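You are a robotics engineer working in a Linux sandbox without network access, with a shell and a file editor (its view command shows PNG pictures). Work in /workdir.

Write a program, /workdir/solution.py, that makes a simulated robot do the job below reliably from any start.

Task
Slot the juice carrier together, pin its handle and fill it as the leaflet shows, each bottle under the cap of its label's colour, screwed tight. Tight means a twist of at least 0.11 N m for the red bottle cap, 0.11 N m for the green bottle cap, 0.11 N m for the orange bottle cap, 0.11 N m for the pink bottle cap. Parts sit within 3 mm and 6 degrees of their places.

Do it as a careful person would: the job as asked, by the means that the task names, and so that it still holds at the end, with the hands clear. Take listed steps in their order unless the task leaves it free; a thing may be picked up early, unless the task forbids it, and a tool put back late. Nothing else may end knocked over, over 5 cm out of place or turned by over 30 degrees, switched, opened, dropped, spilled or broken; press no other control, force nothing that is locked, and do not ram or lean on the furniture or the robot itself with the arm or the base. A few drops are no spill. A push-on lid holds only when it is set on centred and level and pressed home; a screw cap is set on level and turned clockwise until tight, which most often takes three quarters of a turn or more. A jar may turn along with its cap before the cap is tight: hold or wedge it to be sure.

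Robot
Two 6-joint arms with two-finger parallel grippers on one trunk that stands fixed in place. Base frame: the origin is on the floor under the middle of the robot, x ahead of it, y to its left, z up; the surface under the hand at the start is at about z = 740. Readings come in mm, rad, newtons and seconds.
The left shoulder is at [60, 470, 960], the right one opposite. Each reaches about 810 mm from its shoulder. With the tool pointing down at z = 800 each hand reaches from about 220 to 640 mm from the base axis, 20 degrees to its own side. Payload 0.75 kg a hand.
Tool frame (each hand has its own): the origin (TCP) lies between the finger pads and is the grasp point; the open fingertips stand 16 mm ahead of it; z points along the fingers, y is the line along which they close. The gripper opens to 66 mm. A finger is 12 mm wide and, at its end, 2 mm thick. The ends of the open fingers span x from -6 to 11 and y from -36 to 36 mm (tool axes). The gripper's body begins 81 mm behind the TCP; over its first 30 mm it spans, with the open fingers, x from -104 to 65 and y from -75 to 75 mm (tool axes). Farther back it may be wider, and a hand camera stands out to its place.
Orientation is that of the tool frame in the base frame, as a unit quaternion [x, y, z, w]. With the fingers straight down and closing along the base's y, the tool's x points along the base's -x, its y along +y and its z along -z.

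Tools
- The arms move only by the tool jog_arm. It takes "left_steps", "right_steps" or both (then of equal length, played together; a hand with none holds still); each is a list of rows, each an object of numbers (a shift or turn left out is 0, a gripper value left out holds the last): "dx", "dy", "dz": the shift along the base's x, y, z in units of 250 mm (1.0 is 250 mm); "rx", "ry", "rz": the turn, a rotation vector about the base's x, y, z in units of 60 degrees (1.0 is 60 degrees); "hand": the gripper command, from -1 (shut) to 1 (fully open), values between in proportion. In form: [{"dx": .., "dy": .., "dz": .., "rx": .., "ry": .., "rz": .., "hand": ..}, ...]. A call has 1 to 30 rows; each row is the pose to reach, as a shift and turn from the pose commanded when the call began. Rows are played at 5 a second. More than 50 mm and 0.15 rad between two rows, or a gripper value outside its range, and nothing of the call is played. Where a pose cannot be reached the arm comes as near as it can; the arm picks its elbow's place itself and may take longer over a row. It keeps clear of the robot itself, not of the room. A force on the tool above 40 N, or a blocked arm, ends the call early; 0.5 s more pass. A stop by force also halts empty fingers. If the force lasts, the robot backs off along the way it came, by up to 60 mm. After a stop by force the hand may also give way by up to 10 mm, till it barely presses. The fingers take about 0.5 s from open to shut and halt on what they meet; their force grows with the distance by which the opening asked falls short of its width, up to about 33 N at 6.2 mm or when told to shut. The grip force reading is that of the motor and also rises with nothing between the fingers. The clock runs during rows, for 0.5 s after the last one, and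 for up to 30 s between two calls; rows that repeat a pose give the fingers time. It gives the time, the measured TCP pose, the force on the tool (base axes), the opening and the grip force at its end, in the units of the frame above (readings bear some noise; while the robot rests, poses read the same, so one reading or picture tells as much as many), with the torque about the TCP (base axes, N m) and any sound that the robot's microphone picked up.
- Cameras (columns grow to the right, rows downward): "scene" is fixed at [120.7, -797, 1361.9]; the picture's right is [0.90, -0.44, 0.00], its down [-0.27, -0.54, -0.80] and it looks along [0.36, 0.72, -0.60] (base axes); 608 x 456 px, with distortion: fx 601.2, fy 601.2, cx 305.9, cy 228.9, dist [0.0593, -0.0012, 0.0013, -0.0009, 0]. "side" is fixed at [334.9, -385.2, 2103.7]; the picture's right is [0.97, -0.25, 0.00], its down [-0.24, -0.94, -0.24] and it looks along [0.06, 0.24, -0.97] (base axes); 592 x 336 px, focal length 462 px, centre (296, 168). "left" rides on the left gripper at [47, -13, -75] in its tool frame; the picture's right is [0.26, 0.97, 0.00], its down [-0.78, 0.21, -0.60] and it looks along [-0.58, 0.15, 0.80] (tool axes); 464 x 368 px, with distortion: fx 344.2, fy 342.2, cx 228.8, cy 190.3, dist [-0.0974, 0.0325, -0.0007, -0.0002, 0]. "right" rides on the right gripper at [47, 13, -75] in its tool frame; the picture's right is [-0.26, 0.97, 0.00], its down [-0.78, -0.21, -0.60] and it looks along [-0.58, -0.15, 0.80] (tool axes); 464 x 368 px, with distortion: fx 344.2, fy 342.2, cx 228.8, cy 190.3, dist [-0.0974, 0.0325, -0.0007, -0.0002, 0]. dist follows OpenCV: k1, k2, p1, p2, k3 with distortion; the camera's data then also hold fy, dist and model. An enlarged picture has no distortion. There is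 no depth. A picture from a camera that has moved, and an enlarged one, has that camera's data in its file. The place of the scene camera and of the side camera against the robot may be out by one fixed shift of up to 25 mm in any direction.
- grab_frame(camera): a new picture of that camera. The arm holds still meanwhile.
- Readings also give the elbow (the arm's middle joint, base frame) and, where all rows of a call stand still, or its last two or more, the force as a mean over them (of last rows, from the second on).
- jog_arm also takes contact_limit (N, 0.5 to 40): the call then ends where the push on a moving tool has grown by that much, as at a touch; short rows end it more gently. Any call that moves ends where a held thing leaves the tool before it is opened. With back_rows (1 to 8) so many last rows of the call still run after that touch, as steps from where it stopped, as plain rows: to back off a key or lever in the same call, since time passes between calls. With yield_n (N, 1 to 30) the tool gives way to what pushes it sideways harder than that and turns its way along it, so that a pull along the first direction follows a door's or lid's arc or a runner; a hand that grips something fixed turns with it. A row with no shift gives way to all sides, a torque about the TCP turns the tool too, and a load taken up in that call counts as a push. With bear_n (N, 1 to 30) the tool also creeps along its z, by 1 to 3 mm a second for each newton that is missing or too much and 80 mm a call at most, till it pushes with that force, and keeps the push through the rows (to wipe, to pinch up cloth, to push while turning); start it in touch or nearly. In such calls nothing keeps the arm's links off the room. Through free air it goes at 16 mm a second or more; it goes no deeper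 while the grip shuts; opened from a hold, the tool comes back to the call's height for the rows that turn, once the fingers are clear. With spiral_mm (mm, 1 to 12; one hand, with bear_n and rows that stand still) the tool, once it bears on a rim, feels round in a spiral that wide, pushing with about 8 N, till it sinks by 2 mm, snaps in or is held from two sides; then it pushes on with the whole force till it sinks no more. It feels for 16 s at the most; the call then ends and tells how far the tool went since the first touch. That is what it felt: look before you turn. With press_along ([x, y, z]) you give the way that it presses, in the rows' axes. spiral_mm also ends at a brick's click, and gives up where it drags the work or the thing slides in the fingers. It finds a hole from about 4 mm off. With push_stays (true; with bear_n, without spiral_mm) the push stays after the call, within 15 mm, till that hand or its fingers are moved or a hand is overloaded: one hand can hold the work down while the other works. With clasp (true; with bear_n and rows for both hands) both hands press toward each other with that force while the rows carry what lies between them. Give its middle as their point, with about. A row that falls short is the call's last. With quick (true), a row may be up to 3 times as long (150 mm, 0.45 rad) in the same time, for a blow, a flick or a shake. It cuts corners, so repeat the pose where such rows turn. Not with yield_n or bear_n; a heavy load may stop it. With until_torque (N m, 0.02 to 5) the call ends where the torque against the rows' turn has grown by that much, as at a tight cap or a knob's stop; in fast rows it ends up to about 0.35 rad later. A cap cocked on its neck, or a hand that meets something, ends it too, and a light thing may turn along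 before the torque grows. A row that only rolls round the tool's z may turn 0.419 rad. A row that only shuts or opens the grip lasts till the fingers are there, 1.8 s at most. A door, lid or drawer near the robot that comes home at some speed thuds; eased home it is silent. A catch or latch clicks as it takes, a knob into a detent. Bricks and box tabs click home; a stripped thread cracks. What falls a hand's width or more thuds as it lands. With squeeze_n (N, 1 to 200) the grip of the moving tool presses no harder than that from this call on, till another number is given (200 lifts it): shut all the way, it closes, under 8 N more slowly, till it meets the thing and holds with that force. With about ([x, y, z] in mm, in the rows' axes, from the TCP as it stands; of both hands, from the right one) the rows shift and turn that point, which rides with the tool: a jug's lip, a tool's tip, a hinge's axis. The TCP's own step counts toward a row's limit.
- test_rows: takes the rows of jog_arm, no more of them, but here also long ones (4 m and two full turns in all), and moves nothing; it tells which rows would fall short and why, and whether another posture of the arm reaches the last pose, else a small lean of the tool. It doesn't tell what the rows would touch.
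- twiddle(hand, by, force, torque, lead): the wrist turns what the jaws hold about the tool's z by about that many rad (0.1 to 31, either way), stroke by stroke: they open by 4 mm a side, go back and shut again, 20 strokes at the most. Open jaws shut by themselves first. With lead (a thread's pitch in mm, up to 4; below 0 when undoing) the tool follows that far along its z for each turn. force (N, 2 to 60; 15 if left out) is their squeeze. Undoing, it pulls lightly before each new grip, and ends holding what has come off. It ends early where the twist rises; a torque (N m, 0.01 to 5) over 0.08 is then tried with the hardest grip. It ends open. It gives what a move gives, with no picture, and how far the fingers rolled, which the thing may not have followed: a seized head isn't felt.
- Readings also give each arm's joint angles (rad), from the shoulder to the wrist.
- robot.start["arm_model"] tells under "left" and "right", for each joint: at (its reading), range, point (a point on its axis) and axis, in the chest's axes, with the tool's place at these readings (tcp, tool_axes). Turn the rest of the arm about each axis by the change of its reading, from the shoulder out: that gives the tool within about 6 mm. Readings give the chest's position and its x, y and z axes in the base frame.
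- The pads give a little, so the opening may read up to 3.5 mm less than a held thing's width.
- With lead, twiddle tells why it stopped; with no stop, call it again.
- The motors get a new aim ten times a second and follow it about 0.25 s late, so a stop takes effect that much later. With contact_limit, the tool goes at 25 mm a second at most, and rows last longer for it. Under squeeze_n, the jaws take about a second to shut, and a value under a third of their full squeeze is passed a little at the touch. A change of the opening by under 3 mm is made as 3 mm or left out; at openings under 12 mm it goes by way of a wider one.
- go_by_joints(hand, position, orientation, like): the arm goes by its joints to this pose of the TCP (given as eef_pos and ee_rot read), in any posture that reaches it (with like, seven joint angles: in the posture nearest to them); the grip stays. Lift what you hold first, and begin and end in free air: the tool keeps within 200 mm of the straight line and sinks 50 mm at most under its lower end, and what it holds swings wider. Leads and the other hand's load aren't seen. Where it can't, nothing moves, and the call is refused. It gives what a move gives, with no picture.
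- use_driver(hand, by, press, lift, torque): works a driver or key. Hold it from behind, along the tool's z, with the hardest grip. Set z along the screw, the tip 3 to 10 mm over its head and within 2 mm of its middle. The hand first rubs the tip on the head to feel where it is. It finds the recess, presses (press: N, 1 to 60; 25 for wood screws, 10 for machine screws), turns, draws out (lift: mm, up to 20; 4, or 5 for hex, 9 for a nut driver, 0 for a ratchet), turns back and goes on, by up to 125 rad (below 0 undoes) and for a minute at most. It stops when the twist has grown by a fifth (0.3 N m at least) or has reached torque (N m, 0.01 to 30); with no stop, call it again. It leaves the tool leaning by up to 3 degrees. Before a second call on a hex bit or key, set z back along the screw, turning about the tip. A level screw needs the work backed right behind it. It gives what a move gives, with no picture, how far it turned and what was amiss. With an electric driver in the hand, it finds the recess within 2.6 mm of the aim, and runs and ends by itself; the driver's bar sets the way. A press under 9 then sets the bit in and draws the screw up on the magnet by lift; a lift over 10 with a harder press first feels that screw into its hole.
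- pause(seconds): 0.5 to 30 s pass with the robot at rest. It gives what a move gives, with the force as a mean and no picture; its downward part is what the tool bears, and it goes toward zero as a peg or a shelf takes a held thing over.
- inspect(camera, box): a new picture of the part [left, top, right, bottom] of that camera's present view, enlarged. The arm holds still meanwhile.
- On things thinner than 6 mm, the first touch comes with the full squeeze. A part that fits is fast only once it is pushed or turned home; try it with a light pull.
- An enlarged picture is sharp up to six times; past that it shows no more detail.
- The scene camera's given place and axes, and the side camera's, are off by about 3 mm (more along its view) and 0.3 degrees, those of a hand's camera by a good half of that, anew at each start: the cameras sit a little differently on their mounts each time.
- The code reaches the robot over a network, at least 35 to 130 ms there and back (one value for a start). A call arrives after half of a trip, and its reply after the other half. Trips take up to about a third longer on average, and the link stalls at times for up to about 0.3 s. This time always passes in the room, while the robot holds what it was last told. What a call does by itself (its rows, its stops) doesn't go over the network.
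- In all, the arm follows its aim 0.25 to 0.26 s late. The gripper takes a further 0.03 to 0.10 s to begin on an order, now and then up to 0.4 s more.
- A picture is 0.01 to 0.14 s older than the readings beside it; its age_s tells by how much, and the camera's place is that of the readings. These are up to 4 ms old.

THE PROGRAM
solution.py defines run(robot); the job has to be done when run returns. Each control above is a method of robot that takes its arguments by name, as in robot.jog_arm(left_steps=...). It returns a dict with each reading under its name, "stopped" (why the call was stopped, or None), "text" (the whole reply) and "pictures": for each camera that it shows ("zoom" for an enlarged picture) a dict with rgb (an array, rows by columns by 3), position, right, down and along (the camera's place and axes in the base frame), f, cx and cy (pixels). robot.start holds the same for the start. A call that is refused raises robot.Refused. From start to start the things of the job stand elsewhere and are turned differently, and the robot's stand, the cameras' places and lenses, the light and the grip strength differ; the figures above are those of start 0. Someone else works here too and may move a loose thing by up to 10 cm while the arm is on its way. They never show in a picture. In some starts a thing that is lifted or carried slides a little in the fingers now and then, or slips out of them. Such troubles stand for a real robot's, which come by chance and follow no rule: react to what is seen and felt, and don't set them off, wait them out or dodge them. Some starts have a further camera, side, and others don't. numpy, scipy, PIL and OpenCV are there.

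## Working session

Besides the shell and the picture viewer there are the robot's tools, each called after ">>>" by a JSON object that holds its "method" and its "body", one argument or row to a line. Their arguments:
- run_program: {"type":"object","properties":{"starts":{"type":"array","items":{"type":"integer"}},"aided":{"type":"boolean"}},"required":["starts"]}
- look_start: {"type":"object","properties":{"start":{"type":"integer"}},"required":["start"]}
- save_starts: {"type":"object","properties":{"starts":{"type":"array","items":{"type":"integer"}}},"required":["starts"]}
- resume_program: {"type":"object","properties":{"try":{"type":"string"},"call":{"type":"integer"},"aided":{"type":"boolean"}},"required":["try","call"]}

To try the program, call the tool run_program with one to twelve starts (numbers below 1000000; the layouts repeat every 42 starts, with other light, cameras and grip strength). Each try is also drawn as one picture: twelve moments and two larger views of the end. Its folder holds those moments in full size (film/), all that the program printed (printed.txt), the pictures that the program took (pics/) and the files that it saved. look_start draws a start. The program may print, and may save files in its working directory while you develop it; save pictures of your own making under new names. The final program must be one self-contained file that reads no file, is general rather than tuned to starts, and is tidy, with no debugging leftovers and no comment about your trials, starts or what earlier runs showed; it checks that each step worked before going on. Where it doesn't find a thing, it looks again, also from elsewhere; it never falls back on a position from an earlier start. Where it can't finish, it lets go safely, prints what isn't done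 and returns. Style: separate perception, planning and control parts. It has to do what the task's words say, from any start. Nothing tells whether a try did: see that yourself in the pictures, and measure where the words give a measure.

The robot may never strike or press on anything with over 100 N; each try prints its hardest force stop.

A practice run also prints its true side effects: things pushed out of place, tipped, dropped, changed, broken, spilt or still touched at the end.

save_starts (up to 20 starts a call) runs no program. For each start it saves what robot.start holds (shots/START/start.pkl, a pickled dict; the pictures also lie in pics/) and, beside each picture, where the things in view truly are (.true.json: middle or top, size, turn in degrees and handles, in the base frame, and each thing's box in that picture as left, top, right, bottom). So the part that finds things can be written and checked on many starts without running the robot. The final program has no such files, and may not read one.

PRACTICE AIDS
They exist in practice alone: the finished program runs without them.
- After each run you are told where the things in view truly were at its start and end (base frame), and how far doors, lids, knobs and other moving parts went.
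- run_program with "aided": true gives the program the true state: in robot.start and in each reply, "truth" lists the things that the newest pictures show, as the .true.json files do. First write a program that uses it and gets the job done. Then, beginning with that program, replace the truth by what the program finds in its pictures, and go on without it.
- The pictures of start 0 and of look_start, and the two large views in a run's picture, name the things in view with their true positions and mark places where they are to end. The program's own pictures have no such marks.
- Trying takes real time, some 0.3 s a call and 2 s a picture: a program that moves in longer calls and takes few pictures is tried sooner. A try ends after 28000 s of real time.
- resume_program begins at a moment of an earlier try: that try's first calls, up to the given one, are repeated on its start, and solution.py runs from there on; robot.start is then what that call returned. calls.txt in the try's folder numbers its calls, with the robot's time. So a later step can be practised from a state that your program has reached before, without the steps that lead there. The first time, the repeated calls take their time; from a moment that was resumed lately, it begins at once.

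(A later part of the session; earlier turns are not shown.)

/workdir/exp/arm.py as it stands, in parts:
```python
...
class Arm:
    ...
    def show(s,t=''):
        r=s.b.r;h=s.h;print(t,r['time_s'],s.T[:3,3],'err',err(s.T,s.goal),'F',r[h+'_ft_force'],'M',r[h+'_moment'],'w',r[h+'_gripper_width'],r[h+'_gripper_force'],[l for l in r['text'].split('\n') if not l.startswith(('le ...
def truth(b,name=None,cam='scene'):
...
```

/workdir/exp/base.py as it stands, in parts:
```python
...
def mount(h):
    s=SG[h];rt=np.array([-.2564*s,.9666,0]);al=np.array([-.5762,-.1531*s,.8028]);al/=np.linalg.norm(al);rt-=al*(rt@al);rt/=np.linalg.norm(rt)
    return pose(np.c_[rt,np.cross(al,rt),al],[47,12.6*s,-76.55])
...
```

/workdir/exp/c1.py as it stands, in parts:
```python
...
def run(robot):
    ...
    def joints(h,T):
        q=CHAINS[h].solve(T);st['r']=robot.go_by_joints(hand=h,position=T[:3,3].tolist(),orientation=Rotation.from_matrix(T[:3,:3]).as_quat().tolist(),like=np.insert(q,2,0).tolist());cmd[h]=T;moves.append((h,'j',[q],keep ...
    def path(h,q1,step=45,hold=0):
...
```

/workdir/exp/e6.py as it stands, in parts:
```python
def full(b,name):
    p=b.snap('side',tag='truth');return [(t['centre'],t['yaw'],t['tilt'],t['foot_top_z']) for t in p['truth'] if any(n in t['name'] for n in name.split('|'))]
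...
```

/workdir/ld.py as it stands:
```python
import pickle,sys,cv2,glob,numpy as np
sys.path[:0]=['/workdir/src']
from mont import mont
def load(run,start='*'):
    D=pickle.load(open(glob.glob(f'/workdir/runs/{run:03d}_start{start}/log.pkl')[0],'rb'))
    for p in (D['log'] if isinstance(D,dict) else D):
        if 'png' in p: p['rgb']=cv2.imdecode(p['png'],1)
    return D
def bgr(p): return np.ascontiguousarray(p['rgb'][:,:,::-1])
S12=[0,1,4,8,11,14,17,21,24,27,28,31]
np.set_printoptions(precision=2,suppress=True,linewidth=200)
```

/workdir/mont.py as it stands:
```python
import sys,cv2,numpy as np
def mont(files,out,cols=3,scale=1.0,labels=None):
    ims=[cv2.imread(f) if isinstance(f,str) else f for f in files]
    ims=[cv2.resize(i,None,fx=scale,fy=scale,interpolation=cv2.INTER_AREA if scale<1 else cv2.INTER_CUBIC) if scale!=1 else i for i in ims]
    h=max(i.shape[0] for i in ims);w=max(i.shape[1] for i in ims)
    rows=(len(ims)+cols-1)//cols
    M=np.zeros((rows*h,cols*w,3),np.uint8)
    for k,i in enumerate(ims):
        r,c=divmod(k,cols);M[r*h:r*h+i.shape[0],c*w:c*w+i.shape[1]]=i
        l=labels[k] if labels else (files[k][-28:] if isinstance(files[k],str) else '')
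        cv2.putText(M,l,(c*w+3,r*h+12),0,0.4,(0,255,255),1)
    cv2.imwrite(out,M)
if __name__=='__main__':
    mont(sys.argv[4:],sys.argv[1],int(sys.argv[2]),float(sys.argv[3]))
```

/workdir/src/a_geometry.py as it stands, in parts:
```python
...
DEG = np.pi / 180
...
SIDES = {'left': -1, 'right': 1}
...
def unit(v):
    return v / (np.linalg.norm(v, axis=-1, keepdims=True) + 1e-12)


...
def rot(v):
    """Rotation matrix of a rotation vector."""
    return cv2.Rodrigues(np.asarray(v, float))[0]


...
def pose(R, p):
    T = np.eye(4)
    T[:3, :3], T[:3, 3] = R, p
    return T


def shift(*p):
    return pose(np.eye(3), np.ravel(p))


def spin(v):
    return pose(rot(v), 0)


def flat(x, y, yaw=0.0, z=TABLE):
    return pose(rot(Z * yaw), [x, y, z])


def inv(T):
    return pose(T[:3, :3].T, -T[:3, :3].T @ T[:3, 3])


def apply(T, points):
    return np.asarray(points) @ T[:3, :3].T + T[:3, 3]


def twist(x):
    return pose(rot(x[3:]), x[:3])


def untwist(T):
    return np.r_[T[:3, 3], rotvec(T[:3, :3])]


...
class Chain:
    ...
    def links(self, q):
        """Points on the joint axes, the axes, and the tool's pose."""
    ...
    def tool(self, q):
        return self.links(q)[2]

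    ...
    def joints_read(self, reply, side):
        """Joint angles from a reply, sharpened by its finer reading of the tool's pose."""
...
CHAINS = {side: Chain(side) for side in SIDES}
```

```bash
cd /workdir && cat > src/b_models.py <<'E'
from a_geometry import *
# ======================================================================== models


class Hull:
    """A convex solid: its corners, its planes and points along its edges."""

    def __init__(self, corners, planes, points):
        self.corners, self.planes, self.points = corners, planes, points
        self.centre = (corners.min(0) + corners.max(0)) / 2
        self.radius = np.linalg.norm(corners - self.centre, axis=1).max()

    @staticmethod
    def round(corners, step=3.5):
        corners = np.array(corners, float)
        hull = ConvexHull(corners)
        planes = np.unique(hull.equations.round(5), axis=0)
        points = [corners[hull.vertices]]
        for i, (face, beside) in enumerate(zip(hull.simplices, hull.neighbors)):
            for k, j in enumerate(beside):
                if j > i and hull.equations[i, :3] @ hull.equations[j, :3] < .99:
                    a, b = corners[np.delete(face, k)]
                    points.append(np.linspace(a, b, int(np.linalg.norm(b - a) / step) + 2)[1:-1])
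        return Hull(corners[hull.vertices], planes, np.vstack(points))

    def moved(self, T):
        normals = self.planes[:, :3] @ T[:3, :3].T
        planes = np.c_[normals, self.planes[:, 3] - normals @ T[:3, 3]]
        return Hull(apply(T, self.corners), planes, apply(T, self.points))

    def grown(self, by):
        hull = Hull(self.corners, self.planes - [0, 0, 0, by], self.points)
        hull.radius += 2 * by
        return hull

    def distance(self, points):
        """Lower bound of the distance of points from the solid, negative inside."""
        return (points @ self.planes[:, :3].T + self.planes[:, 3]).max(-1)


def block(xs, ys, zs, step=3.5):
    return Hull.round(list(itertools.product(xs, ys, zs)), step)


def ring(radius, z, count=12):
    angle = np.arange(count) * 2 * np.pi / count
    return np.c_[radius * np.cos(angle), radius * np.sin(angle), np.full(count, z)]


def turned(profile, step=3.5):
    return Hull.round(np.vstack([ring(r, z) for r, z in profile]), step)


def rod(a, b, radius):
    along = unit(b - a)
    side = unit(np.cross(along, X if abs(along[0]) < .9 else Y))
    T = pose(np.c_[side, np.cross(along, side), along], a)
    ends = np.vstack([ring(radius, z, 6) for z in (0, np.linalg.norm(b - a))])
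    return Hull.round(apply(T, ends), 20)


def edge(a, b, face, other=None, weight=1.0, step=3.0):
    """Marks along an edge: point, direction, normals of the two faces, weight."""
    a, b = np.array(a, float), np.array(b, float)
    length = np.linalg.norm(b - a)
    margin = min(1.0, length / 3)
    count = max(1, round((length - 2 * margin) / step))
    along = (np.arange(count) + .5) / count * (length - 2 * margin) + margin
    rest = np.r_[unit(b - a), face, face if other is None else other, weight]
    return np.c_[a + along[:, None] * unit(b - a), np.tile(rest, (count, 1))]


def box_edges(xs, ys, zs, step=3.0, weight=1.0):
    spans, marks = (xs, ys, zs), []
    for axis, i, j in itertools.product(range(3), (0, 1), (0, 1)):
        u, v = (axis + 1) % 3, (axis + 2) % 3
        ends = np.zeros((2, 3))
        ends[:, axis], ends[:, u], ends[:, v] = spans[axis], spans[u][i], spans[v][j]
        marks.append(edge(*ends, np.eye(3)[u] * (2 * i - 1), np.eye(3)[v] * (2 * j - 1), weight, step))
    return marks


def moved_marks(marks, T):
    turned_vectors = (marks[:, 3:12].reshape(-1, 3) @ T[:3, :3].T).reshape(-1, 9)
    return np.c_[apply(T, marks[:, :3]), turned_vectors, marks[:, 12]]


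class Shape:
    """What a thing looks like (marks on its edges) and what room it takes (hulls).

    The outline of a round part depends on where it is seen from, so such parts
    are kept as lathes: a pose and a profile of (radius, height) about its z.
    """

    def __init__(self, marks, hulls, lathes=()):
        self.fixed = np.vstack([np.zeros((0, 13))] + list(marks))
        self.hulls, self.lathes = list(hulls), list(lathes)
        self.corners = np.vstack([h.corners for h in self.hulls])

    def plus(self, other, T):
        return Shape([self.fixed, moved_marks(other.fixed, T)],
                     self.hulls + [h.moved(T) for h in other.hulls],
                     self.lathes + [(T @ L, profile) for L, profile in other.lathes])

    def marks(self, eye):
        marks = [self.fixed]
        for T, profile in self.lathes:
            e = apply(inv(T), eye)
            for (r0, z0), (r1, z1) in zip(profile, profile[1:]):
                out, up = unit(np.array([z1 - z0, r0 - r1], float))
                cosine = (out * r0 - up * (e[2] - z0)) / (out * np.hypot(e[0], e[1]) + 1e-9)
                if abs(cosine) < 1 and z1 - z0 > 3:
                    for angle in np.arctan2(e[1], e[0]) + np.array([-1, 1]) * np.arccos(cosine):
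                        radial = np.array([np.cos(angle), np.sin(angle), 0])
                        a, b = radial * r0 + Z * z0, radial * r1 + Z * z1
                        marks.append(moved_marks(edge(a, b, unit(e - a), step=2), T))
        return np.vstack(marks)


def rim(radius, z, below, above, weight=1.0):
    """Marks round a circle; its two faces are given as (outward, upward) normals."""
    radial = ring(1, 0, int(radius * 2.5))
    return np.c_[radial * radius + Z * z, np.cross(Z, radial), radial * below[0] + Z * below[1],
                 radial * above[0] + Z * above[1], np.full(len(radial), weight)]


DECK = 14.0             # top of the carrier's floor
PITCH = 52.0            # between slots, and between notches
WALL = 50.0             # height of the cross and side boards
HANDLE_TOP = 138.0
FORK_X, FORK_Y, FORK_TOP = 84.0, 11.4, 41.5
PIN_Z = 28.2
BOTTLE_TOP = 95.5
CAP_TOP = 15.0


def floor_shape():
    marks, hulls = [], [block((-102, 102), (-68, 68), (0, DECK))]
    for s in (-1, 1):
        marks += [edge([-94, s * 68, DECK], [94, s * 68, DECK], Z, s * Y),
                  edge([s * 102, -60, DECK], [s * 102, 60, DECK], Z, s * X)]
        for x in (-PITCH, 0, PITCH):
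            marks += [edge([x + s * 3.2, -33, DECK - 1], [x + s * 3.2, 33, DECK - 1], unit(Z - s * X)),
                      edge([x - 2.5, s * 35.25, DECK - 1], [x + 2.5, s * 35.25, DECK - 1], unit(Z - s * Y),
                           step=1.5)]
        for t in (-1, 1):
            xs, ys = sorted([s * 73, s * 95]), sorted([t * 3.35, t * FORK_Y])
            hulls.append(block(xs, ys, (DECK, FORK_TOP)))
            for (x, i), (y, j) in itertools.product(zip(xs, (-1, 1)), zip(ys, (-1, 1))):
                marks.append(edge([x, y, DECK], [x, y, FORK_TOP - 2], i * X, j * Y))
            x, y = s * FORK_X, t * FORK_Y
            marks += [edge([x - 9, y, FORK_TOP], [x + 9, y, FORK_TOP], Z, t * Y),
                      edge([x - 9, y, DECK], [x + 9, y, DECK], t * Y)]
            for k in (-3.25, 3.25):
                marks += [edge([x - 3, y, PIN_Z + k], [x + 3, y, PIN_Z + k], t * Y, step=1),
                          edge([x + k, y, PIN_Z - 3], [x + k, y, PIN_Z + 3], t * Y, step=1)]
    hulls[0] = block((-102, 102), (-68, 68), (0, DECK - 1))
    return Shape(marks, hulls)


def board_shape(outlines, solids):
    """A 6 mm board in its x-z plane; outlines run with the wood on their left."""
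    marks = []
    for outline in outlines:
        corners = [np.array([x, 0.0, z]) for x, z in outline]
        normals = [np.cross(Y, unit(b - a)) for a, b in zip(corners, corners[1:] + corners[:1])]
        for k, (a, b) in enumerate(zip(corners, corners[1:] + corners[:1])):
            marks += [edge(a + 3 * s * Y, b + 3 * s * Y, s * Y, normals[k]) for s in (-1, 1)]
            if normals[k] @ normals[k - 1] < .7:
                marks.append(edge(a - 3 * Y, a + 3 * Y, normals[k - 1], normals[k], step=1.5))
    return Shape(marks, [Hull.round([(x, y, z) for x, z in solid for y in (-3, 3)]) for solid in solids])


def notches(z, way):
    """Outline of the three notches in the edge at height z, cut upward (1) or downward (-1)."""
    cut = [(-5.25, 0), (-3.25, 4), (-3.25, 25), (3.25, 25), (3.25, 4), (5.25, 0)]
    return [(way * (centre + x), z + way * depth) for centre in (-PITCH, 0, PITCH) for x, depth in cut]


def rectangle(half, low, high):
    return [(-half, low), (half, low), (half, high), (-half, high)]


def cross_shape():
    outline = [(-63, 0), (-35, 0), (-35, -8), (35, -8), (35, 0), (63, 0), (63, WALL - 4), (61, WALL)]
    outline += notches(WALL, -1) + [(-61, WALL), (-63, WALL - 4)]
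    return board_shape([outline], [rectangle(63, 0, WALL), rectangle(35, -8, 0)])


def side_shape():
    return board_shape([[(-63, 0)] + notches(0, 1) + [(63, 0), (63, WALL), (-63, WALL)]],
                       [rectangle(63, 0, WALL)])


def handle_shape():
    top = [(96, 0), (96, WALL), (38, HANDLE_TOP), (-38, HANDLE_TOP), (-96, WALL), (-96, 0)]
    window = rectangle(40, HANDLE_TOP - 38, HANDLE_TOP - 16)[::-1]
    return board_shape([notches(0, 1) + top, window], [top])


def pin_shape():
    """Origin in the middle of the head, shaft along y."""
    T = spin(-X * np.pi / 2)
    profile = [(3, 8), (3, 37)]
    return Shape(box_edges((-8, 8), (-8, 8), (-8, 8), 2),
                 [block((-8, 8), (-8, 8), (-8, 8)), turned(profile + [(2, 39)]).moved(T)], [(T, profile)])


def bottle_shape():
    body, neck = [(19, 0), (19, 66), (13, 80)], [(13, 80), (13, BOTTLE_TOP - 2)]
    marks = [rim(19, 1, (1, 0), (1, 0), .5), rim(13, 80, (1, 0), (1, 0)),
             rim(11.5, BOTTLE_TOP, (.7, .7), (0, 1), .5)]
    return Shape(marks, [turned(body), turned(neck + [(11.5, BOTTLE_TOP)])],
                 [(np.eye(4), body), (np.eye(4), neck)])


def cap_shape():
    profile = [(15, 0), (15, CAP_TOP - 1)]
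    return Shape([rim(15, 0, (1, 0), (1, 0)), rim(14.5, CAP_TOP - .5, (1, 0), (0, 1))],
                 [turned(profile + [(14, CAP_TOP)])], [(np.eye(4), profile)])


SHAPES = {'floor': floor_shape(), 'cross': cross_shape(), 'side': side_shape(), 'handle': handle_shape(),
          'pin': pin_shape(), 'bottle': bottle_shape(), 'cap': cap_shape()}

# Sections of a finger in the tool's frame: z, least and greatest x, inner and outer face.
FINGER_SECTIONS = [(16, -4, 8, 0, 2), (0, -9, 13, 0, 9.5), (-30, -19, 22, 4, 23), (-55, -27, 30, 7.5, 27),
                   (-74, -27, 30, 7.5, 27)]
FINGERS = [Hull.round([(x, s * y, z) for z, *rest in FINGER_SECTIONS for x in rest[:2] for y in rest[2:]])
           for s in (-1, 1)]
PALM = [block((-35, 24), (-76, 76), (-99, -74), 5), block((-115, -58), (-26, 26), (-137, -96), 6),
        block((-58, 24), (-28, 28), (-230, -99), 10), block((24, 66), (-36, 36), (-95, -68), 6)]


def fingers(width):
    return [finger.moved(shift(0, s * width / 2, 0)) for s, finger in zip((-1, 1), FINGERS)]


class Thing:
    """A thing of the job, or an obstacle, with its pose as last seen."""

    def __init__(self, kind, T, colour=None, shape=None):
        self.kind, self.T, self.colour = kind, T, colour
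        self.shape = shape or SHAPES[kind]

    def __repr__(self):
        return f'{self.colour} {self.kind}' if self.colour else self.kind

    def hulls(self):
        return [h.moved(self.T) for h in self.shape.hulls]
E
cat > src/c_vision.py <<'E'
from b_models import *
# ======================================================================== perception: pictures


def spread(mm, degrees):
    """Expected error of a pose, per axis of a twist."""
    return np.r_[np.broadcast_to(mm, 3), np.broadcast_to(degrees, 3) * DEG]


def hidden(points, eye, hulls):
    """Which points have a solid between them and the eye."""
    out = np.zeros(len(points), bool)
    sights = eye - points
    lengths = np.linalg.norm(sights, axis=1)
    for hull in hulls:
        offset = hull.centre - points
        along = np.clip((offset * sights).sum(1) / lengths, 0, lengths)
        near = np.flatnonzero(~out & ((offset ** 2).sum(1) - along ** 2 < hull.radius ** 2))
        if len(near):
            depth = -(points[near] @ hull.planes[:, :3].T + hull.planes[:, 3] + .2)
            rate = sights[near] @ hull.planes[:, :3].T
            t = depth / np.where(np.abs(rate) < 1e-9, 1e-9, rate)
            entering = rate <= -1e-9
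            out[near] = np.where(entering, t, 0).max(1).clip(0) < np.where(entering, 1, t).min(1).clip(None, 1)
    return out


class View:
    """One picture, the pose of its camera, and the solids of the robot in front of it."""

    def __init__(self, picture, camera, joints=None):
        self.camera, self.joints = camera, joints
        self.rgb = np.ascontiguousarray(picture['rgb'][..., :3])
        self.size = np.array(self.rgb.shape[1::-1])
        self.f = np.array([picture['f'], picture.get('fy') or picture['f']])
        self.c = np.array([picture['cx'], picture['cy']]) - .5
        self.dist = np.zeros(5) if picture.get('dist') is None else np.array(picture['dist'], float)
        U, _, V = np.linalg.svd(np.c_[picture['right'], picture['down'], picture['along']])
        self.given = self.T = pose(U @ V, picture['position'])
        self.blockers = []
        self.doubt = spread(.3, .1)
        self.image = cv2.GaussianBlur(np.log(self.rgb.astype(np.float32) + 20), (0, 0), .6)
        self._directions = self._colours = None

    def project(self, points):
        """Pixels of points given in the camera's frame."""
        u = points[..., :2] / np.maximum(points[..., 2:], 1e-3)
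        k1, k2, p1, p2, k3 = self.dist
        x, y = u[..., :1].clip(-2, 2), u[..., 1:].clip(-2, 2)
        r = np.minimum(x * x + y * y, 1.5)
        skew = np.concatenate([2 * p1 * x * y + p2 * (r + 2 * x * x), p1 * (r + 2 * y * y) + 2 * p2 * x * y], -1)
        return (u * (1 + r * (k1 + r * (k2 + r * k3))) + skew) * self.f + self.c

    def pixels(self, points):
        return self.project(apply(inv(self.T), points))

    def inside(self, pixels, border=3):
        return ((pixels > border) & (pixels < self.size - 1 - border)).all(-1)

    def scale(self, point):
        """Pixels per mm at a point."""
        return self.f[0] / max(apply(inv(self.T), point)[2], 20)

    def sees(self, points, others=()):
        ok = self.inside(self.pixels(points))
        ok[ok] = ~hidden(points[ok], self.T[:3, 3], list(others) + self.blockers)
        return ok

    def marks(self, shape, T, others=()):
        """The marks of a shape, in its own frame, that the picture should show."""
        eye = apply(inv(T), self.T[:3, 3])
        marks = shape.marks(eye)
        sight = unit(eye - marks[:, :3])
        marks = marks[np.maximum((sight * marks[:, 6:9]).sum(1), (sight * marks[:, 9:12]).sum(1)) > 0]
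        marks = marks[~hidden(marks[:, :3], eye, shape.hulls)]
        return marks[self.sees(apply(T, marks[:, :3]), others)]

    def normals(self, marks, T):
        """Pixels of marks and the picture's directions across them; T leads into the camera's frame."""
        points = apply(T, marks[:, :3])
        pixels = self.project(points)
        along = unit(self.project(points + .1 * marks[:, 3:6] @ T[:3, :3].T) - pixels)
        return pixels, along[:, ::-1] * [-1, 1]

    def edges_near(self, pixels, normals, radius):
        """Offsets and trust of the four strongest edges across each mark."""
        t = np.arange(-radius - 1, radius + 1.01, .5)
        profile = 0
        for aside in (-1.5, 0, 1.5):
            grid = (pixels + aside * normals[:, ::-1] * [-1, 1])[:, None] + t[:, None] * normals[:, None]
            profile = profile + cv2.remap(self.image, grid.astype(np.float32), None, cv2.INTER_LINEAR,
                                          borderMode=cv2.BORDER_REPLICATE) / 3
        change = profile[:, 2:] - profile[:, :-2]
        grey = change.mean(2)
        g = np.sqrt(grey ** 2 + 4 * ((change - grey[..., None]) ** 2).mean(2))
        before, here, after = g[:, :-2], g[:, 1:-1], g[:, 2:]
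        peak = (here > before) & (here >= after)
        offset = np.where(peak, t[2:-2] + .25 * (before - after) / np.minimum(before - 2 * here + after, -1e-9), 0)
        best = np.argsort(-here * peak, 1)[:, :4]
        strength = np.take_along_axis(here * peak, best, 1)
        trust = strength ** 2 / (strength ** 2 + .04 ** 2) * np.sqrt(strength / (strength[:, :1] + 1e-6))
        return np.take_along_axis(offset, best, 1), trust

    def blocked(self):
        """Mask of the pixels that the robot covers."""
        mask = np.zeros(self.rgb.shape[:2], np.uint8)
        for hull in self.blockers:
            points = apply(inv(self.T), hull.points)
            points = points[(points[:, 2] > 5) & (np.abs(points[:, :2]).max(1) < 4 * points[:, 2])]
            if len(points) > 2:
                outline = cv2.convexHull(self.project(points).clip(-9999, 9999).astype(np.int32))
                cv2.fillConvexPoly(mask, outline, 1)
        return cv2.dilate(mask, np.ones((11, 11))) > 0

    def directions(self, blur):
        """For eight directions, how near each pixel is to an edge that faces that way."""
        if self._directions is None:
            gx, gy = (cv2.Sobel(self.image, cv2.CV_32F, dx, 1 - dx, scale=1 / 8) for dx in (1, 0))

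            def product(a, b):
                return 4 * (a * b).mean(2) - 3 * a.mean(2) * b.mean(2)

            xx, yy, xy = product(gx, gx), product(gy, gy), product(gx, gy)
            cosine, sine = np.array([xx - yy, 2 * xy]) / (xx + yy + .03 ** 2)
            self._directions = [np.float32(np.maximum(cosine * np.cos(a) + sine * np.sin(a), 0) ** 2)
                                for a in np.arange(8) * np.pi / 4]
        blocked, kernel = self.blocked(), np.ones((2 * int(blur / 2) + 1,) * 2)
        maps = np.array([cv2.GaussianBlur(cv2.dilate(m, kernel), (0, 0), blur) for m in self._directions])
        maps -= maps[:, ~blocked].mean() if not blocked.all() else 0
        maps[:, blocked] = 0
        return maps


def sample(image, pixels, layer=None):
    """Values of a map at pixels, nought outside it."""
    height, width = image.shape[-2:]
    x, y = np.moveaxis(np.rint(pixels.clip(-1, 9999)).astype(int), -1, 0)
    inside = (x >= 0) & (y >= 0) & (x < width) & (y < height)
    index = (y.clip(0, height - 1), x.clip(0, width - 1))
    return inside * image[index if layer is None else (layer,) + index]


def seek(views, shape, T, axes, others=()):
    """The pose whose edges the pictures bear out best; axes holds the values to try per twist axis."""
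    offsets = np.array(list(itertools.product(*[np.atleast_1d(a) for a in axes])), float)
    turns = Rotation.from_rotvec(offsets[:, 3:]).as_matrix()
    step = max([np.diff(a).min() for a in axes[:3] if np.size(a) > 1] + [1.0])
    score = np.zeros(len(offsets))
    for view in views:
        marks = view.marks(shape, T, others)
        if len(marks) < 8:
            continue
        marks = marks[::len(marks) // 150 + 1]
        into = inv(view.T) @ T
        normals = view.normals(marks, into)[1]
        layers = np.rint(np.arctan2(normals[:, 1], normals[:, 0]) / (np.pi / 8)).astype(int) % 8
        maps = view.directions(np.clip(.5 * step * view.scale(T[:3, 3]), 1, 8))
        points = marks[:, :3] @ turns.transpose(0, 2, 1) + offsets[:, None, :3]
        score += sample(maps, view.project(apply(into, points)), layers) @ marks[:, 12]
    return T @ twist(offsets[score.argmax()])


def steps(reach, step):
    count = int(np.ceil(reach / step))
    return np.arange(-count, count + 1) * step


class Fit:
    """One shape to be fitted: its pose, how far that may be out, and how well it then matches."""

    def __init__(self, shape, T, doubt, seen_by=None):
        self.shape, self.T, self.doubt, self.seen_by = shape, T, doubt, seen_by
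        self.match, self.count, self.covariance = 0.0, 0, np.diag(doubt ** 2)


def align(views, fits, others=(), reach=3.0):
    """Moves shapes and cameras, each within its doubt, till the edges match; reach is in mm."""
    doubts = np.concatenate([item.doubt for item in fits + views])
    starts = [item.T for item in fits + views]
    x = np.zeros(len(doubts))
    for share in (1, .6, .35, .2, .1):
        solids = [[h.moved(fit.T) for h in fit.shape.hulls] for fit in fits]
        pairs = []
        for (i, fit), (j, view) in itertools.product(enumerate(fits), enumerate(views, len(fits))):
            if fit.seen_by is None or view in fit.seen_by:
                rest = [h for k, hulls in enumerate(solids) if k != i for h in hulls]
                marks = view.marks(fit.shape, fit.T, rest + list(others))
                if len(marks):
                    pixels, normals = view.normals(marks, inv(view.T) @ fit.T)
                    scale = view.scale(apply(fit.T, marks[:, :3].mean(0)))
                    radius = np.ceil(np.clip(reach * share * scale, max(2, .5 * scale), 30))
                    pairs.append((i, j, marks, pixels, normals, radius, scale,
                                  *view.edges_near(pixels, normals, radius)))
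        for _ in range(3):
            H, b = np.eye(len(x)), -x
            matched = np.zeros((len(fits), 2))
            for i, j, marks, pixels, normals, radius, scale, offsets, trust in pairs:
                fit, view = fits[i], views[j - len(fits)]
                T = inv(view.T) @ fit.T
                points = apply(T, marks[:, :3])
                misses = offsets - ((view.project(points) - pixels) * normals).sum(1, keepdims=True)
                belief = trust * np.exp(-.5 * (misses / (radius / 3)) ** 2)
                belief /= belief.sum(1, keepdims=True) + .1
                weight = belief.sum(1)
                miss = (belief * misses).sum(1) / (weight + 1e-9)
                matched[i] += (weight > .5) @ marks[:, 12], marks[:, 12].sum()
                weight = weight * marks[:, 12] / (1.2 ** 2 + (.5 * scale) ** 2)
                g = normals * view.f
                g = np.c_[g, -(g * points[:, :2]).sum(1) / points[:, 2]] / points[:, 2:]
                own = g @ T[:3, :3]
                index = np.r_[6 * i:6 * i + 6, 6 * j:6 * j + 6]
                J = np.c_[own, np.cross(marks[:, :3], own), -g, -np.cross(points, g)] * doubts[index]
                H[np.ix_(index, index)] += J.T @ (J * weight[:, None])
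                b[index] += J.T @ (weight * miss)
            x = x + np.linalg.solve(H, b)
            for item, start, change in zip(fits + views, starts, (x * doubts).reshape(-1, 6)):
                item.T = start @ twist(change)
    covariance = np.linalg.inv(H) * np.outer(doubts, doubts)
    for i, fit in enumerate(fits):
        fit.count = matched[i, 1]
        fit.match = matched[i, 0] / max(fit.count, 10)
        fit.covariance = covariance[6 * i:6 * i + 6, 6 * i:6 * i + 6]
    for view, start in zip(views, starts[len(fits):]):
        view.T = start


class Calibration:
    """Offsets of the joints and true places of the cameras, found from sightings of the carrier."""

    DOUBT = {'arm': np.r_[np.full(6, .02), spread(1.8, .2)], 'fixed': spread(15, .35)}

    def __init__(self):
        self.values = {camera: np.zeros(12) for camera in SIDES}
        self.places, self.sightings = [], []

    def offsets(self, side):
        return self.values[side][:6]

    def camera_pose(self, view):
        values = self.values.setdefault(view.camera, np.zeros(6))
        if view.camera not in SIDES:
            return view.given @ twist(values)
        chain = CHAINS[view.camera]
        return chain.tool(view.joints + values[:6]) @ chain.mount @ twist(values[6:])

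    def add(self, view, fit):
        """Notes a free fit of the carrier, which stands at the last of the places."""
        noise = spread(.35, .12) if view.camera in SIDES else spread(.2, .05)
        root = np.linalg.cholesky(np.linalg.inv(fit.covariance + np.diag(noise ** 2))).T
        self.sightings.append((view, len(self.places) - 1, inv(view.T) @ fit.T, root))

    def solve(self, rounds=4):
        """Robust least squares; returns how far each sighting is from agreeing, in sigmas."""
        cameras = list(self.values)
        starts = dict(zip(cameras, np.cumsum([0] + [len(self.values[c]) for c in cameras])))
        prior = np.concatenate([self.DOUBT['arm' if c in SIDES else 'fixed'] for c in cameras])
        size = len(prior) + 3 * len(self.places)
        for _ in range(rounds):
            H, b, misses = np.eye(size) * 1e-5, np.zeros(size), []
            H[:len(prior), :len(prior)] += np.diag(prior ** -2)
            b[:len(prior)] = -np.concatenate([self.values[c] for c in cameras]) / prior ** 2
            for view, place, seen, root in self.sightings:
                C = self.camera_pose(view)
                P = flat(*self.places[place])
                points, axes = np.tile(C[:3, 3], (3, 1)), C[:3, :3].T
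                motions = [np.c_[axes, 0 * axes], np.c_[np.cross(axes, P[:3, 3] - points), axes]]
                if view.camera in SIDES:
                    points, axes, _ = CHAINS[view.camera].links(view.joints + self.offsets(view.camera))
                    motions.insert(0, np.c_[np.cross(axes, P[:3, 3] - points), axes])
                motions = np.vstack(motions)
                J = np.zeros((size, 6))
                J[starts[view.camera]:][:len(motions)] = motions
                J[len(prior) + 3 * place:][:3] = -np.eye(6)[[0, 1, 5]]
                J = root @ (J.reshape(-1, 3) @ P[:3, :3]).reshape(size, 6).T
                miss = root @ untwist(inv(P) @ C @ seen)
                misses.append(np.linalg.norm(miss) / 6 ** .5)
                weight = 1 / (1 + (misses[-1] / 3) ** 2)
                H += weight * J.T @ J
                b -= weight * J.T @ miss
            change = np.linalg.solve(H, b)
            for c in cameras:
                self.values[c] = self.values[c] + change[starts[c]:][:len(self.values[c])]
            self.places = list(self.places + change[len(prior):].reshape(-1, 3))
        return misses
E
cat > dbg.py <<'E'
from ld import *
from c_vision import *
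def mkview(p,cal):
    h=p['cam'];v=View(p,h,CHAINS[h].joints_read(p['r'],h) if h in SIDES else None);v.T=cal.camera_pose(v);v.p=p
    if h in SIDES: v.blockers=[f.moved(CHAINS[h].tool(v.joints+cal.offsets(h))).grown(1.5) for f in fingers(p['r'][h+'_gripper_width'])]
    return v
def repose(v,cal):
    T=cal.camera_pose(v);v.blockers=[b.moved(T@inv(v.T)) for b in v.blockers];v.T=T
def draw(v,items,k=2,im=None,col=(0,255,0),others=(),gamma=1):
    if im is None: im=cv2.resize(np.ascontiguousarray(v.rgb[:,:,::-1]),None,fx=k,fy=k,interpolation=cv2.INTER_CUBIC);im=(255*(im/255)**gamma).astype(np.uint8)
    for sh,T in items:
        m=v.marks(sh,T,others)
        for u in v.pixels(apply(T,m[:,:3])): cv2.circle(im,tuple(np.round((u+.5)*k-.5).astype(int)),0 if k<2 else 1,col,-1)
    return im
def truths(D):
    out=[]
    for t in list(D['truth'])+[t for p in D['log'] for t in p['reply'].get('truth',[])]:
        if not any(o['name']==t['name'] and o['centre']==t['centre'] for o in out): out.append(t)
    return out
E
cat > t6.py <<'E'
from dbg import *
import time
out={}
for s in S12:
    t0=time.time();D=load(12,s);tr=truths(D);F=[t for t in tr if 'floor' in t['name']][0];cal=Calibration();cal.places.append(np.r_[F['centre'][:2],F['yaw']*DEG]);ms=[];sh=SHAPES['floor']
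    for p in [p for p in D['log'] if p['tag']=='calib']+[p for p in D['log'] if p['tag']=='fixed']:
        v=mkview(p,cal);n=sum(x[0].camera==v.camera for x in cal.sightings);T=flat(*cal.places[-1])
        if n<3: T=seek([v],sh,T,[steps(36,4),steps(36,4),0,0,0,steps(.06,.03)])
        T=seek([v],sh,T,[steps(6,1.5),steps(6,1.5),steps(4,4),0,0,steps(.03,.015)])
        f=Fit(sh,T,spread(10,3));v.doubt=spread(0,0);align([v],[f],reach=4);ms.append(f.match)
        if f.match>.4: cal.add(v,f);m=cal.solve()
    print(s,'%.0fs'%(time.time()-t0),cal.places[0]-np.r_[F['centre'][:2],F['yaw']*DEG],'match',(np.array(ms)*100).astype(int),'\n    miss',np.round(m,1),'\n    L',cal.values['left']*([1e3]*6+[1]*3+[1e3]*3),'R',cal.values['right']*([1e3]*6+[1]*3+[1e3]*3),cal.values['scene'][:3])
    cal.sightings=[];out[s]=cal
pickle.dump(out,open('cal12.pkl','wb'))
E
sed -i 's/precision=2/precision=1/' ld.py; python3 t6.py
```

```text
0 2s [2.8 3.2 0. ] match [ 98  98  95  98  97  86  98  99  98  96 100  98  92  99  98  98  98  97  85  97] 
    miss [2.2 1.9 1.2 1.5 0.9 0.8 0.7 1.3 1.  1.1 1.7 0.9 1.5 0.8 2.6 1.7 0.6 1.2 0.4 1.2] 
    L [ -9.9   5.8  -4.9   4.   12.5 -12.4  -0.1  -2.5   2.1  -0.7  -2.7  -1.5] R [  8.7   0.    0.1   0.6 -28.4  24.1  -0.9  -2.6  -1.1   0.3  -1.2   0.2] [  8.8 -13.3  -1.4]
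1 2s [-6.1  1.4 -0. ] match [96 98 97 95 97 89 99 98 96 97 96 96 98 94 93 97 94 96 92 98] 
    miss [1.6 1.1 1.4 0.7 1.3 1.5 1.6 1.7 2.  0.9 0.6 0.7 1.1 1.  1.2 0.7 1.5 0.9 0.5 0.3] 
    L [ 28.8   3.5   8.3 -77.3  12.9 -38.5  -0.4  -2.6   1.7  -3.8   2.9   3.7] R [ 19.6   1.4   2.8 -49.6  19.5  12.6   1.9  -2.3   1.3  -0.5  -1.7  -1.2] [ 1.4  5.2 -5.6]
4 2s [ 1.3 -2.3 -0. ] match [95 99 94 91 99 99 99 98 99 98 93 95 94 95 96 99 95 95 94 97] 
    miss [1.7 1.  0.7 1.3 0.7 1.1 1.  0.5 1.  1.2 1.1 1.4 1.6 2.2 0.8 1.3 1.4 0.9 0.2 0.5] 
    L [ 26.2   5.1   1.8 -50.9 -33.2 -65.   -1.7  -0.2   0.1  -5.1  -1.    2.1] R [ -0.7   1.    1.  -11.2   7.3  61.8   1.6  -1.8   2.4   0.3   0.2   2.1] [ 8.7 -8.4 -5.7]
8 2s [11.2 -0.9 -0. ] match [97 98 96 99 96 98 97 97 98 99 95 97 95 97 97 97 96 97 95 98] 
    miss [1.4 1.4 0.8 1.1 1.  0.5 1.2 1.2 1.6 0.8 1.4 0.7 1.8 1.  0.8 1.1 1.3 0.6 0.7 1.3] 
    L [-10.6   0.1  -2.5  31.3 -44.3  84.7  -0.3  -1.4   4.6   1.5  -4.1  -6.2] R [-18.9   4.2  -3.3  35.4 -36.4  30.2  -1.9  -2.2   0.5  -1.6  -0.1   1.5] [-2.2 -3.   9. ]
11 2s [-1.7 -4.2 -0. ] match [93 97 98 97 96 98 98 96 95 97 98 99 99 99 97 95 97 96 94 96] 
    miss [1.9 1.2 0.9 1.2 1.3 1.6 0.9 1.4 1.7 1.8 1.4 1.4 1.2 0.8 0.8 1.4 2.  1.7 0.8 0.6] 
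    L [ 11.4  12.4 -10.    5.6 -15.7  18.4   0.6  -3.8   1.7  -7.2   2.2   0.8] R [  0.4  -2.8  12.2 -19.7  18.4  22.9  -1.4  -4.    3.2  -8.5  -2.   -0.3] [ 0.2 -4.6 13.7]
14 2s [7.7 9.9 0. ] match [97 98 90 98 99 98 95 93 94 98 97 96 97 93 97 99 97 98 97 97] 
    miss [1.9 0.6 1.9 1.8 0.8 0.5 1.3 0.9 0.7 1.  0.9 1.3 1.3 1.1 1.3 1.5 1.4 1.1 0.4 0.5] 
    L [-24.5  -2.1   4.9  19.2  11.3 -26.7   2.2  -1.    1.2  -1.7  -2.1  -1.1] R [-14.    1.6  -4.2  75.8 -48.1  14.1   0.4  -1.9  -0.5  -1.    3.6   3.1] [14.5 -5.9 -7.2]
17 2s [ 4.1 -4.4  0. ] match [ 95  93  95  98  97  98 100  89  96  97  98  98  95  94  94  99  97  97  97  96] 
    miss [0.8 0.6 0.5 1.1 0.5 0.8 0.7 1.1 0.8 0.8 1.4 1.1 0.6 0.8 1.1 0.5 0.9 0.7 1.  1.2] 
    L [  9.2   5.6  -7.1  -0.5 -33.6 -24.2   1.   -2.4   5.5  -1.4  -2.5  -1.2] R [-14.1   4.4  -4.7   8.5   9.7 -10.5  -1.1  -1.7  -1.1  -2.1   1.1   0.7] [-1.9 -4.8  8.9]
21 2s [-2.  -1.2 -0. ] match [86 93 98 74 99 84 99 97 98 98 95 98 91 92 97 95 97 94 98 99] 
    miss [11.6  1.9  2.1  9.9  1.2  1.2  0.9  0.8  1.1  1.4  0.9  1.   1.   1.7  1.1  1.1  0.5  0.9  1.2  0.2] 
    L [ 34.1   9.7  -6.5 -75.  -11.6  91.6  -1.1  -0.3   1.6   4.2   0.2  -3.1] R [ 15.8  -3.1   9.2 -45.9   0.8  18.6   1.1  -1.3   0.5  -0.8  -0.8  -0.2] [-0.2  5.7  1.5]
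24 2s [-2.6  4.  -0. ] match [97 96 97 95 99 97 99 98 98 96 97 97 98 95 94 96 98 97 90 94] 
    miss [0.9 0.8 0.7 0.7 0.6 1.6 0.9 1.4 0.9 0.8 1.5 0.7 2.  0.7 0.8 0.6 1.5 0.7 1.5 0.5] 
    L [ -3.4   8.   -3.7 -15.8  37.6 -63.2   0.3   1.    2.4   0.8  -1.7   1.1] R [-20.6   2.7  -1.5  67.3  16.    3.4  -1.5  -3.    0.1  -7.7   3.9   3.4] [ 4.2  7.2 -2.5]
27 2s [ 0.7 -2.3 -0. ] match [92 99 99 97 99 98 98 97 96 97 95 98 97 98 98 97 98 98 99 98] 
    miss [3.9 0.9 0.6 0.6 1.  0.7 1.1 0.7 0.7 0.9 1.2 0.8 1.6 1.1 1.2 1.  0.6 1.4 0.6 1.6] 
    L [-31.8  -2.8   5.9  90.5  -6.   42.6   1.7  -1.6   1.8  -1.4  -2.1  -3.5] R [-18.5  -0.2   4.6  26.9  22.7   4.   -0.8  -1.3   2.6  -1.2   2.    1.8] [ -8.6  16.3 -12.5]
28 2s [-1.2  4.2  0. ] match [97 98 97 97 94 96 95 97 96 98 97 97 94 91 91 92 98 98 97 97] 
    miss [0.3 0.7 1.4 1.2 1.  1.3 1.4 1.1 1.  0.6 0.7 0.6 0.5 0.6 0.9 1.4 0.9 1.3 0.2 0.5] 
    L [ -3.1   7.3   1.8 -18.8  20.1 -17.9   1.7  -2.4   1.7  -5.6   3.4   2.8] R [-3.2  4.7 -2.9 31.5 -6.9 31.1 -0.9 -3.2 -0.6 -3.7  2.1  3. ] [-0.4 -0.3 -4.5]
31 2s [ 8.9  3.1 -0. ] match [95 95 98 98 94 99 99 97 96 94 93 92 97 96 96 95 97 98 98 94] 
    miss [1.6 2.6 1.1 1.1 0.8 1.  0.9 1.1 0.6 1.5 1.4 0.7 1.9 1.7 1.4 1.4 2.3 1.9 0.5 0.4] 
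    L [ -7.6   4.7   2.7  -3.4 -33.4  -2.4   1.2  -1.1   0.8  -0.9   2.    1.3] R [-12.2  -0.8  -1.6  47.7 -40.5  43.9  -0.7   0.7   1.6   0.7  -2.9  -0.3] [ 6.1 -4.3 21. ]
```

```bash
cd /workdir && sed -i 's/^DECK = 14.0 /DECK = 16.0 /; s/84.0, 11.4, 41.5/84.0, 11.4, 44.0/; s/^PIN_Z = 28.2/PIN_Z = 30.2/' src/b_models.py && sed -i "s/'arm': np.r_\[np.full(6, .02), spread(1.8, .2)\]/'arm': np.r_[.02, .007, .007, .045, .03, .045, spread(1.5, .2)]/" src/c_vision.py && sed -i 's/cal.sightings=\[\];out\[s\]=cal/out[s]=cal\n    for x in cal.sightings: x[0].image=x[0]._directions=x[0].rgb=x[0].p=None;x[0].blockers=[]/' t6.py && python3 t6.py | grep -v miss | sed 's/match.*//' | paste - - | cut -c1-230
```

```text
0 2s [2.6 3.4 0. ] 	    L [ -9.7   3.3  -5.    4.   14.1 -12.8  -0.1  -1.7   1.7   0.2  -2.3  -1.6] R [  9.   -1.2  -1.5   0.7 -26.3  25.3  -0.6  -1.6  -1.7   1.   -1.1  -0.4] [  8.9 -14.7  -2.2]
1 2s [-6.9  1.5 -0. ] 	    L [ 27.4  -1.6   7.4 -76.4  17.2 -36.8  -2.   -1.1   2.9   2.6   4.2   4. ] R [ 20.3  -0.6   2.7 -49.7  20.8   9.4   1.2  -1.4   0.6   0.7  -0.7  -0.9] [ 3.5  3.2 -8.2]
4 2s [ 1.  -2.6 -0. ] 	    L [ 27.    2.7   1.5 -51.  -31.9 -66.6  -1.7   0.5  -0.3  -4.3  -0.4   0.8] R [ -0.4  -1.2   1.  -11.3   8.6  64.7   1.8  -1.1   1.7   0.9   0.8   0.5] [ 8.  -9.7 -7.1]
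8 2s [10.7 -0.6 -0. ] 	    L [-10.1  -1.8  -3.   31.1 -42.6  87.7  -0.3  -0.7   3.8   1.7  -5.2  -4.4] R [-18.1   2.4  -4.1  35.4 -34.8  31.2  -1.6  -1.4  -0.1  -1.   -0.3   0.5] [-1.8 -4.5  7.5]
11 2s [-1.7 -4.1 -0. ] 	    L [ 11.4   9.8 -10.4   5.6 -14.1  18.    0.5  -3.2   1.2  -6.8   2.2   1.3] R [ -0.9  -1.2   8.  -19.3  21.3  22.8  -0.7  -2.6   1.5  -7.2  -2.1  -1.1] [ 0.4 -5.9 11.8]
14 2s [ 7.3 10.3  0. ] 	    L [-24.5  -3.8   4.6  19.2  12.7 -27.6   2.   -0.1   0.4  -1.3  -1.3  -1.4] R [-13.1  -0.5  -4.5  75.9 -46.9  15.2   0.6  -1.3  -0.9  -0.6   3.6   2.6] [13.9 -7.6 -7.9]
17 2s [ 3.7 -3.9  0. ] 	    L [  9.4   4.   -7.2  -0.6 -32.1 -23.4   0.8  -1.5   4.7  -1.1  -2.   -1.6] R [-13.1   1.9  -5.6   8.7  11.5 -11.3  -0.9  -1.1  -1.5  -1.4   0.7   0.7] [-0.4 -6.4  6.9]
21 2s [-2.3 -1.  -0. ] 	    L [ 35.2   3.3  -3.  -75.9 -11.   93.5  -0.8  -0.5   1.8   4.7  -0.7  -1. ] R [ 16.5  -4.3   7.2 -45.9   3.4  21.    1.6  -0.5  -0.1  -0.3  -0.9  -1. ] [  8.9  -5.2 -16.2]
24 2s [-2.7  4.2 -0. ] 	    L [ -3.5   5.5  -3.7 -15.9  39.  -64.9   0.2   1.6   1.9   1.2  -0.8  -0.2] R [-20.2   1.6  -3.8  67.3  18.6   4.1  -1.5  -2.3  -0.5  -7.2   4.    3.5] [ 4.1  6.  -3.9]
27 2s [ 0.2 -2.  -0. ] 	    L [-31.6  -3.6   3.9  90.5  -2.8  43.8   1.5  -0.6   1.   -0.4  -2.   -2.3] R [-17.7  -2.1   3.9  26.9  24.2   4.4  -0.5  -0.6   2.   -0.5   1.6   1.4] [ -8.9  15.  -13.2]
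28 2s [-1.5  4.2  0. ] 	    L [ -2.7   5.7   0.9 -18.9  22.  -18.4   1.6  -1.5   0.9  -5.1   3.9   2.5] R [-2.7  2.5 -3.2 31.4 -5.5 32.8 -0.8 -2.5 -1.1 -3.1  2.3  2.2] [-0.7 -1.8 -5.8]
31 2s [ 8.7  3.2 -0. ] 	    L [ -7.4   1.9   3.3  -3.4 -32.5  -3.1   1.   -0.4   0.4  -0.2   2.3   1.4] R [-11.6  -2.3  -3.2  47.6 -38.5  45.9  -0.3   1.4   1.    1.2  -3.1  -1.8] [ 4.6 -6.8 19.1]
```

```bash
cd /workdir && cat > t7.py <<'E'
from dbg import *
from scipy.optimize import least_squares
C=pickle.load(open('cal12.pkl','rb'))
def fk(c,q,x):
    s=c.sign;g=c.weight(q);q=q+x[:6]*.01+np.r_[0,x[20:24],0]*g*.001
    waist=rot([x[18]*.01,x[19]*.01,0])@rot(Z*s*q[0]);el=c.shoulder+x[12:15]+waist@rot(Y*q[1])@(c.UPPER*(1+x[15]/300));fore=waist@rot(Y*(q[1]+q[2]));w=el+fore[:,2]*(300+x[16]);R=fore@rot(Z*s*q[3])@rot(Y*q[4])@rot(Z*s*q[5])
    return pose(R,w+R[:,2]*(199.8+x[17]))@c.mount@twist(x[6:12]*[1,1,1,.001,.001,.001])
modes={'base':[],'shoulder':[12,13,14],'links':[15,16],'tiltbase':[18,19],'comp':[20,21,22,23],'sh+tilt':[12,13,14,18,19],'all':list(range(12,24))}
sig=np.r_[3,1,1,5,4,5,1.5,1.5,1.5,3,3,3,10,10,10,3,3,2,1,1,2,2,10,10]
for s in (8,14,1,31,17,11):
  F=[t for t in truths(load(12,s)) if 'floor' in t['name']][0]
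  for h in SIDES:
    S=[x for x,m in zip(C[s].sightings,C[s].solve(1)) if x[0].camera==h and m<4];line=''
    for name,idx in modes.items():
        idx=list(range(12))+idx
        def res(y):
            x=np.zeros(24);x[idx]=y[3:];P=flat(F['centre'][0]+y[0],F['centre'][1]+y[1],(F['yaw']+y[2])*DEG)
            return np.r_[np.concatenate([root@untwist(inv(P)@fk(CHAINS[h],v.joints,x)@seen) for v,_,seen,root in S]),y[:3]/.3,y[3:]/sig[idx]]
        r=least_squares(res,np.zeros(3+len(idx)));line+=f' | {name} {2*r.cost:.0f} '+(str(r.x[15:]) if name in('shoulder','comp','sh+tilt') else '')
    print(s,h[0],line)
E
python3 t7.py
```

```text
8 l  | base 240  | shoulder 70 [-7.4  3.3 -2.4] | links 79  | tiltbase 137  | comp 166 [ 0.8  3.2  8.2 -3.7] | sh+tilt 38 [-10.3   0.3  -1.6  -0.4   1. ] | all 28 
8 r  | base 257  | shoulder 67 [-7.5 -2.6  0.6] | links 88  | tiltbase 204  | comp 153 [ 1.6  4.5  3.  -1.8] | sh+tilt 46 [-5.7 -4.6 -0.5 -0.2 -0.8] | all 44 
14 l  | base 98  | shoulder 84 [ 2.8 -1.2 -0.6] | links 87  | tiltbase 90  | comp 92 [-0.  -1.6 -3.6 -4. ] | sh+tilt 81 [ 1.8 -1.7 -1.5 -0.5  0.1] | all 76 
14 r  | base 603  | shoulder 63 [-11.7  -4.3  -3. ] | links 150  | tiltbase 391  | comp 277 [ 2.   6.1 17.6  3. ] | sh+tilt 57 [-12.   -2.9  -1.7  -0.    0.6] | all 49 
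1 l  | base 222  | shoulder 132 [ 4.8 -4.4 -1.5] | links 150  | tiltbase 184  | comp 177 [-0.9  0.3 -2.9  4.3] | sh+tilt 125 [ 5.4 -2.9 -1.1  0.3 -0.4] | all 115 
1 r  | base 82  | shoulder 44 [ 7.3 -1.8 -2.1] | links 51  | tiltbase 80  | comp 56 [-0.8 -2.   1.6  1.8] | sh+tilt 36 [ 6.6  0.  -0.6 -0.2  0.8] | all 32 
31 l  | base 109  | shoulder 89 [-8.1 -2.8  0.7] | links 88  | tiltbase 90  | comp 97 [ 0.5  2.8  0.1 -0.9] | sh+tilt 73 [-6.1 -0.9  0.5  0.2 -0.8] | all 66 
31 r  | base 394  | shoulder 93 [-8.2 -3.6 -5.6] | links 191  | tiltbase 246  | comp 180 [ 2.1  5.7 16.9  8.2] | sh+tilt 81 [-8.9 -1.6 -3.6 -0.3  0.9] | all 72 
17 l  | base 179  | shoulder 108 [-0.5  5.5 -4. ] | links 97  | tiltbase 139  | comp 158 [ 0.5  1.2  5.2 -1.4] | sh+tilt 103 [-1.9  4.2 -3.7 -0.1  0.4] | all 85 
17 r  | base 45  | shoulder 41 [-3.3  3.5 -0.6] | links 40  | tiltbase 40  | comp 36 [ 0.5  0.2 -0.3  4.8] | sh+tilt 35 [-3.1  2.7 -1.4 -0.1 -0.5] | all 27 
11 l  | base 132  | shoulder 107 [-2.2  1.2 -0.2] | links 99  | tiltbase 114  | comp 102 [ 0.6  2.5  1.6 -8.1] | sh+tilt 89 [-1.6  2.1 -0.8  0.2 -0.7] | all 61 
11 r  | base 211  | shoulder 129 [4.  3.2 0.6] | links 144  | tiltbase 151  | comp 122 [ -0.6  -2.7 -11.6   1.1] | sh+tilt 112 [ 3.7  1.9 -1.1  0.7 -0.8] | all 101 
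```

```bash
cd /workdir && python3 - <<'E'
from dbg import *
np.set_printoptions(precision=2)
for s in (1,11):
  for p in load(12,s)['log'][2:16]:
    h=p['cam'];c=CHAINS[h];v=View(p,h);q=c.joints_read(p['r'],h);print(h[0],untwist(inv(c.tool(q))@v.given@inv(c.mount))*[1,1,1,1e3,1e3,1e3],p['age_s'],p['along'])
E
```

```text
l [-0.32  0.2  -0.12 -1.12 -1.52  0.08] 0.025 [ 0.76  0.08 -0.65]
l [-0.66  0.02 -0.19  0.63 -2.06 -0.07] 0.037 [ 0.79 -0.21 -0.58]
l [ 0.34 -0.21 -0.07  0.58  0.01 -0.15] 0.038 [ 0.63 -0.37 -0.69]
l [ 1.27 -0.11 -0.04 -0.    3.8  -0.53] 0.016 [ 0.47 -0.34 -0.81]
l [-0.38 -0.23 -0.02 -0.15 -2.25 -0.21] 0.031 [ 0.77 -0.34 -0.54]
l [-0.42  0.34 -0.28 -1.44 -1.97 -0.82] 0.042 [ 0.86  0.01 -0.52]
l [-0.41  0.27 -0.47  0.13 -2.02 -0.95] 0.043 [ 0.81  0.33 -0.49]
l [-0.25  0.89  0.27  0.37 -1.09  2.17] 0.02 [ 0.89  0.23 -0.4 ]
l [-0.02 -0.29  0.    1.31 -1.43 -0.08] 0.029 [ 0.57 -0.35 -0.74]
l [ 0.97  0.02  0.94  1.34  0.2  -1.89] 0.03 [ 0.51 -0.51 -0.69]
l [ 0.64 -0.09 -0.32 -0.45 -1.52  0.5 ] 0.018 [ 0.53 -0.75 -0.4 ]
l [-1.09  0.32  0.07  1.45 -4.67 -0.51] 0.028 [ 0.14 -0.95 -0.28]
l [-0.67  0.52 -0.04  0.45 -1.34  1.52] 0.029 [-0.19 -0.93 -0.3 ]
r [ 0.53 -1.19 -0.08  0.71 -1.   -0.72] 0.022 [ 0.71 -0.15 -0.68]
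l [-1.33 -0.32  0.16 -2.03 -2.53 -0.65] 0.047 [ 0.76  0.08 -0.65]
l [-1.42 -0.51  0.22  0.14 -2.43  1.03] 0.038 [ 0.79 -0.2  -0.57]
l [ 0.24  0.01  0.15 -0.06  2.3   3.56] 0.044 [ 0.63 -0.36 -0.69]
l [ 0.77  0.05  0.61 -0.09  3.33 -0.29] 0.046 [ 0.48 -0.34 -0.81]
l [ 0.32  0.1   0.42 -0.36 -1.    2.91] 0.031 [ 0.4  -0.62 -0.68]
l [-0.15  0.1   0.63  0.68 -3.76  2.54] 0.045 [ 0.56 -0.74 -0.37]
l [-0.35 -0.69  0.3  -0.76 -0.37 -0.35] 0.025 [ 0.75  0.12 -0.64]
l [ 0.63 -0.85 -0.35  0.98  3.02  1.86] 0.03 [ 0.49  0.15 -0.86]
l [-0.64  0.33  0.82  0.95 -3.75  4.23] 0.052 [ 0.89  0.03 -0.45]
l [ 0.82 -0.33  0.3  -4.18 -0.28 -1.44] 0.046 [ 0.67  0.54 -0.52]
l [-0.8   0.06 -0.05 -0.73 -2.52  2.1 ] 0.042 [ 0.47 -0.79 -0.39]
l [-0.21  0.6   0.51  1.47 -1.71  0.49] 0.036 [-0.39 -0.87 -0.3 ]
l [ 2.34  0.33  0.22  1.26  3.02 -3.9 ] 0.048 [-0.32 -0.33 -0.88]
r [-1.25  0.25  0.36  0.9  -1.81  1.58] 0.056 [ 0.71 -0.15 -0.69]
```

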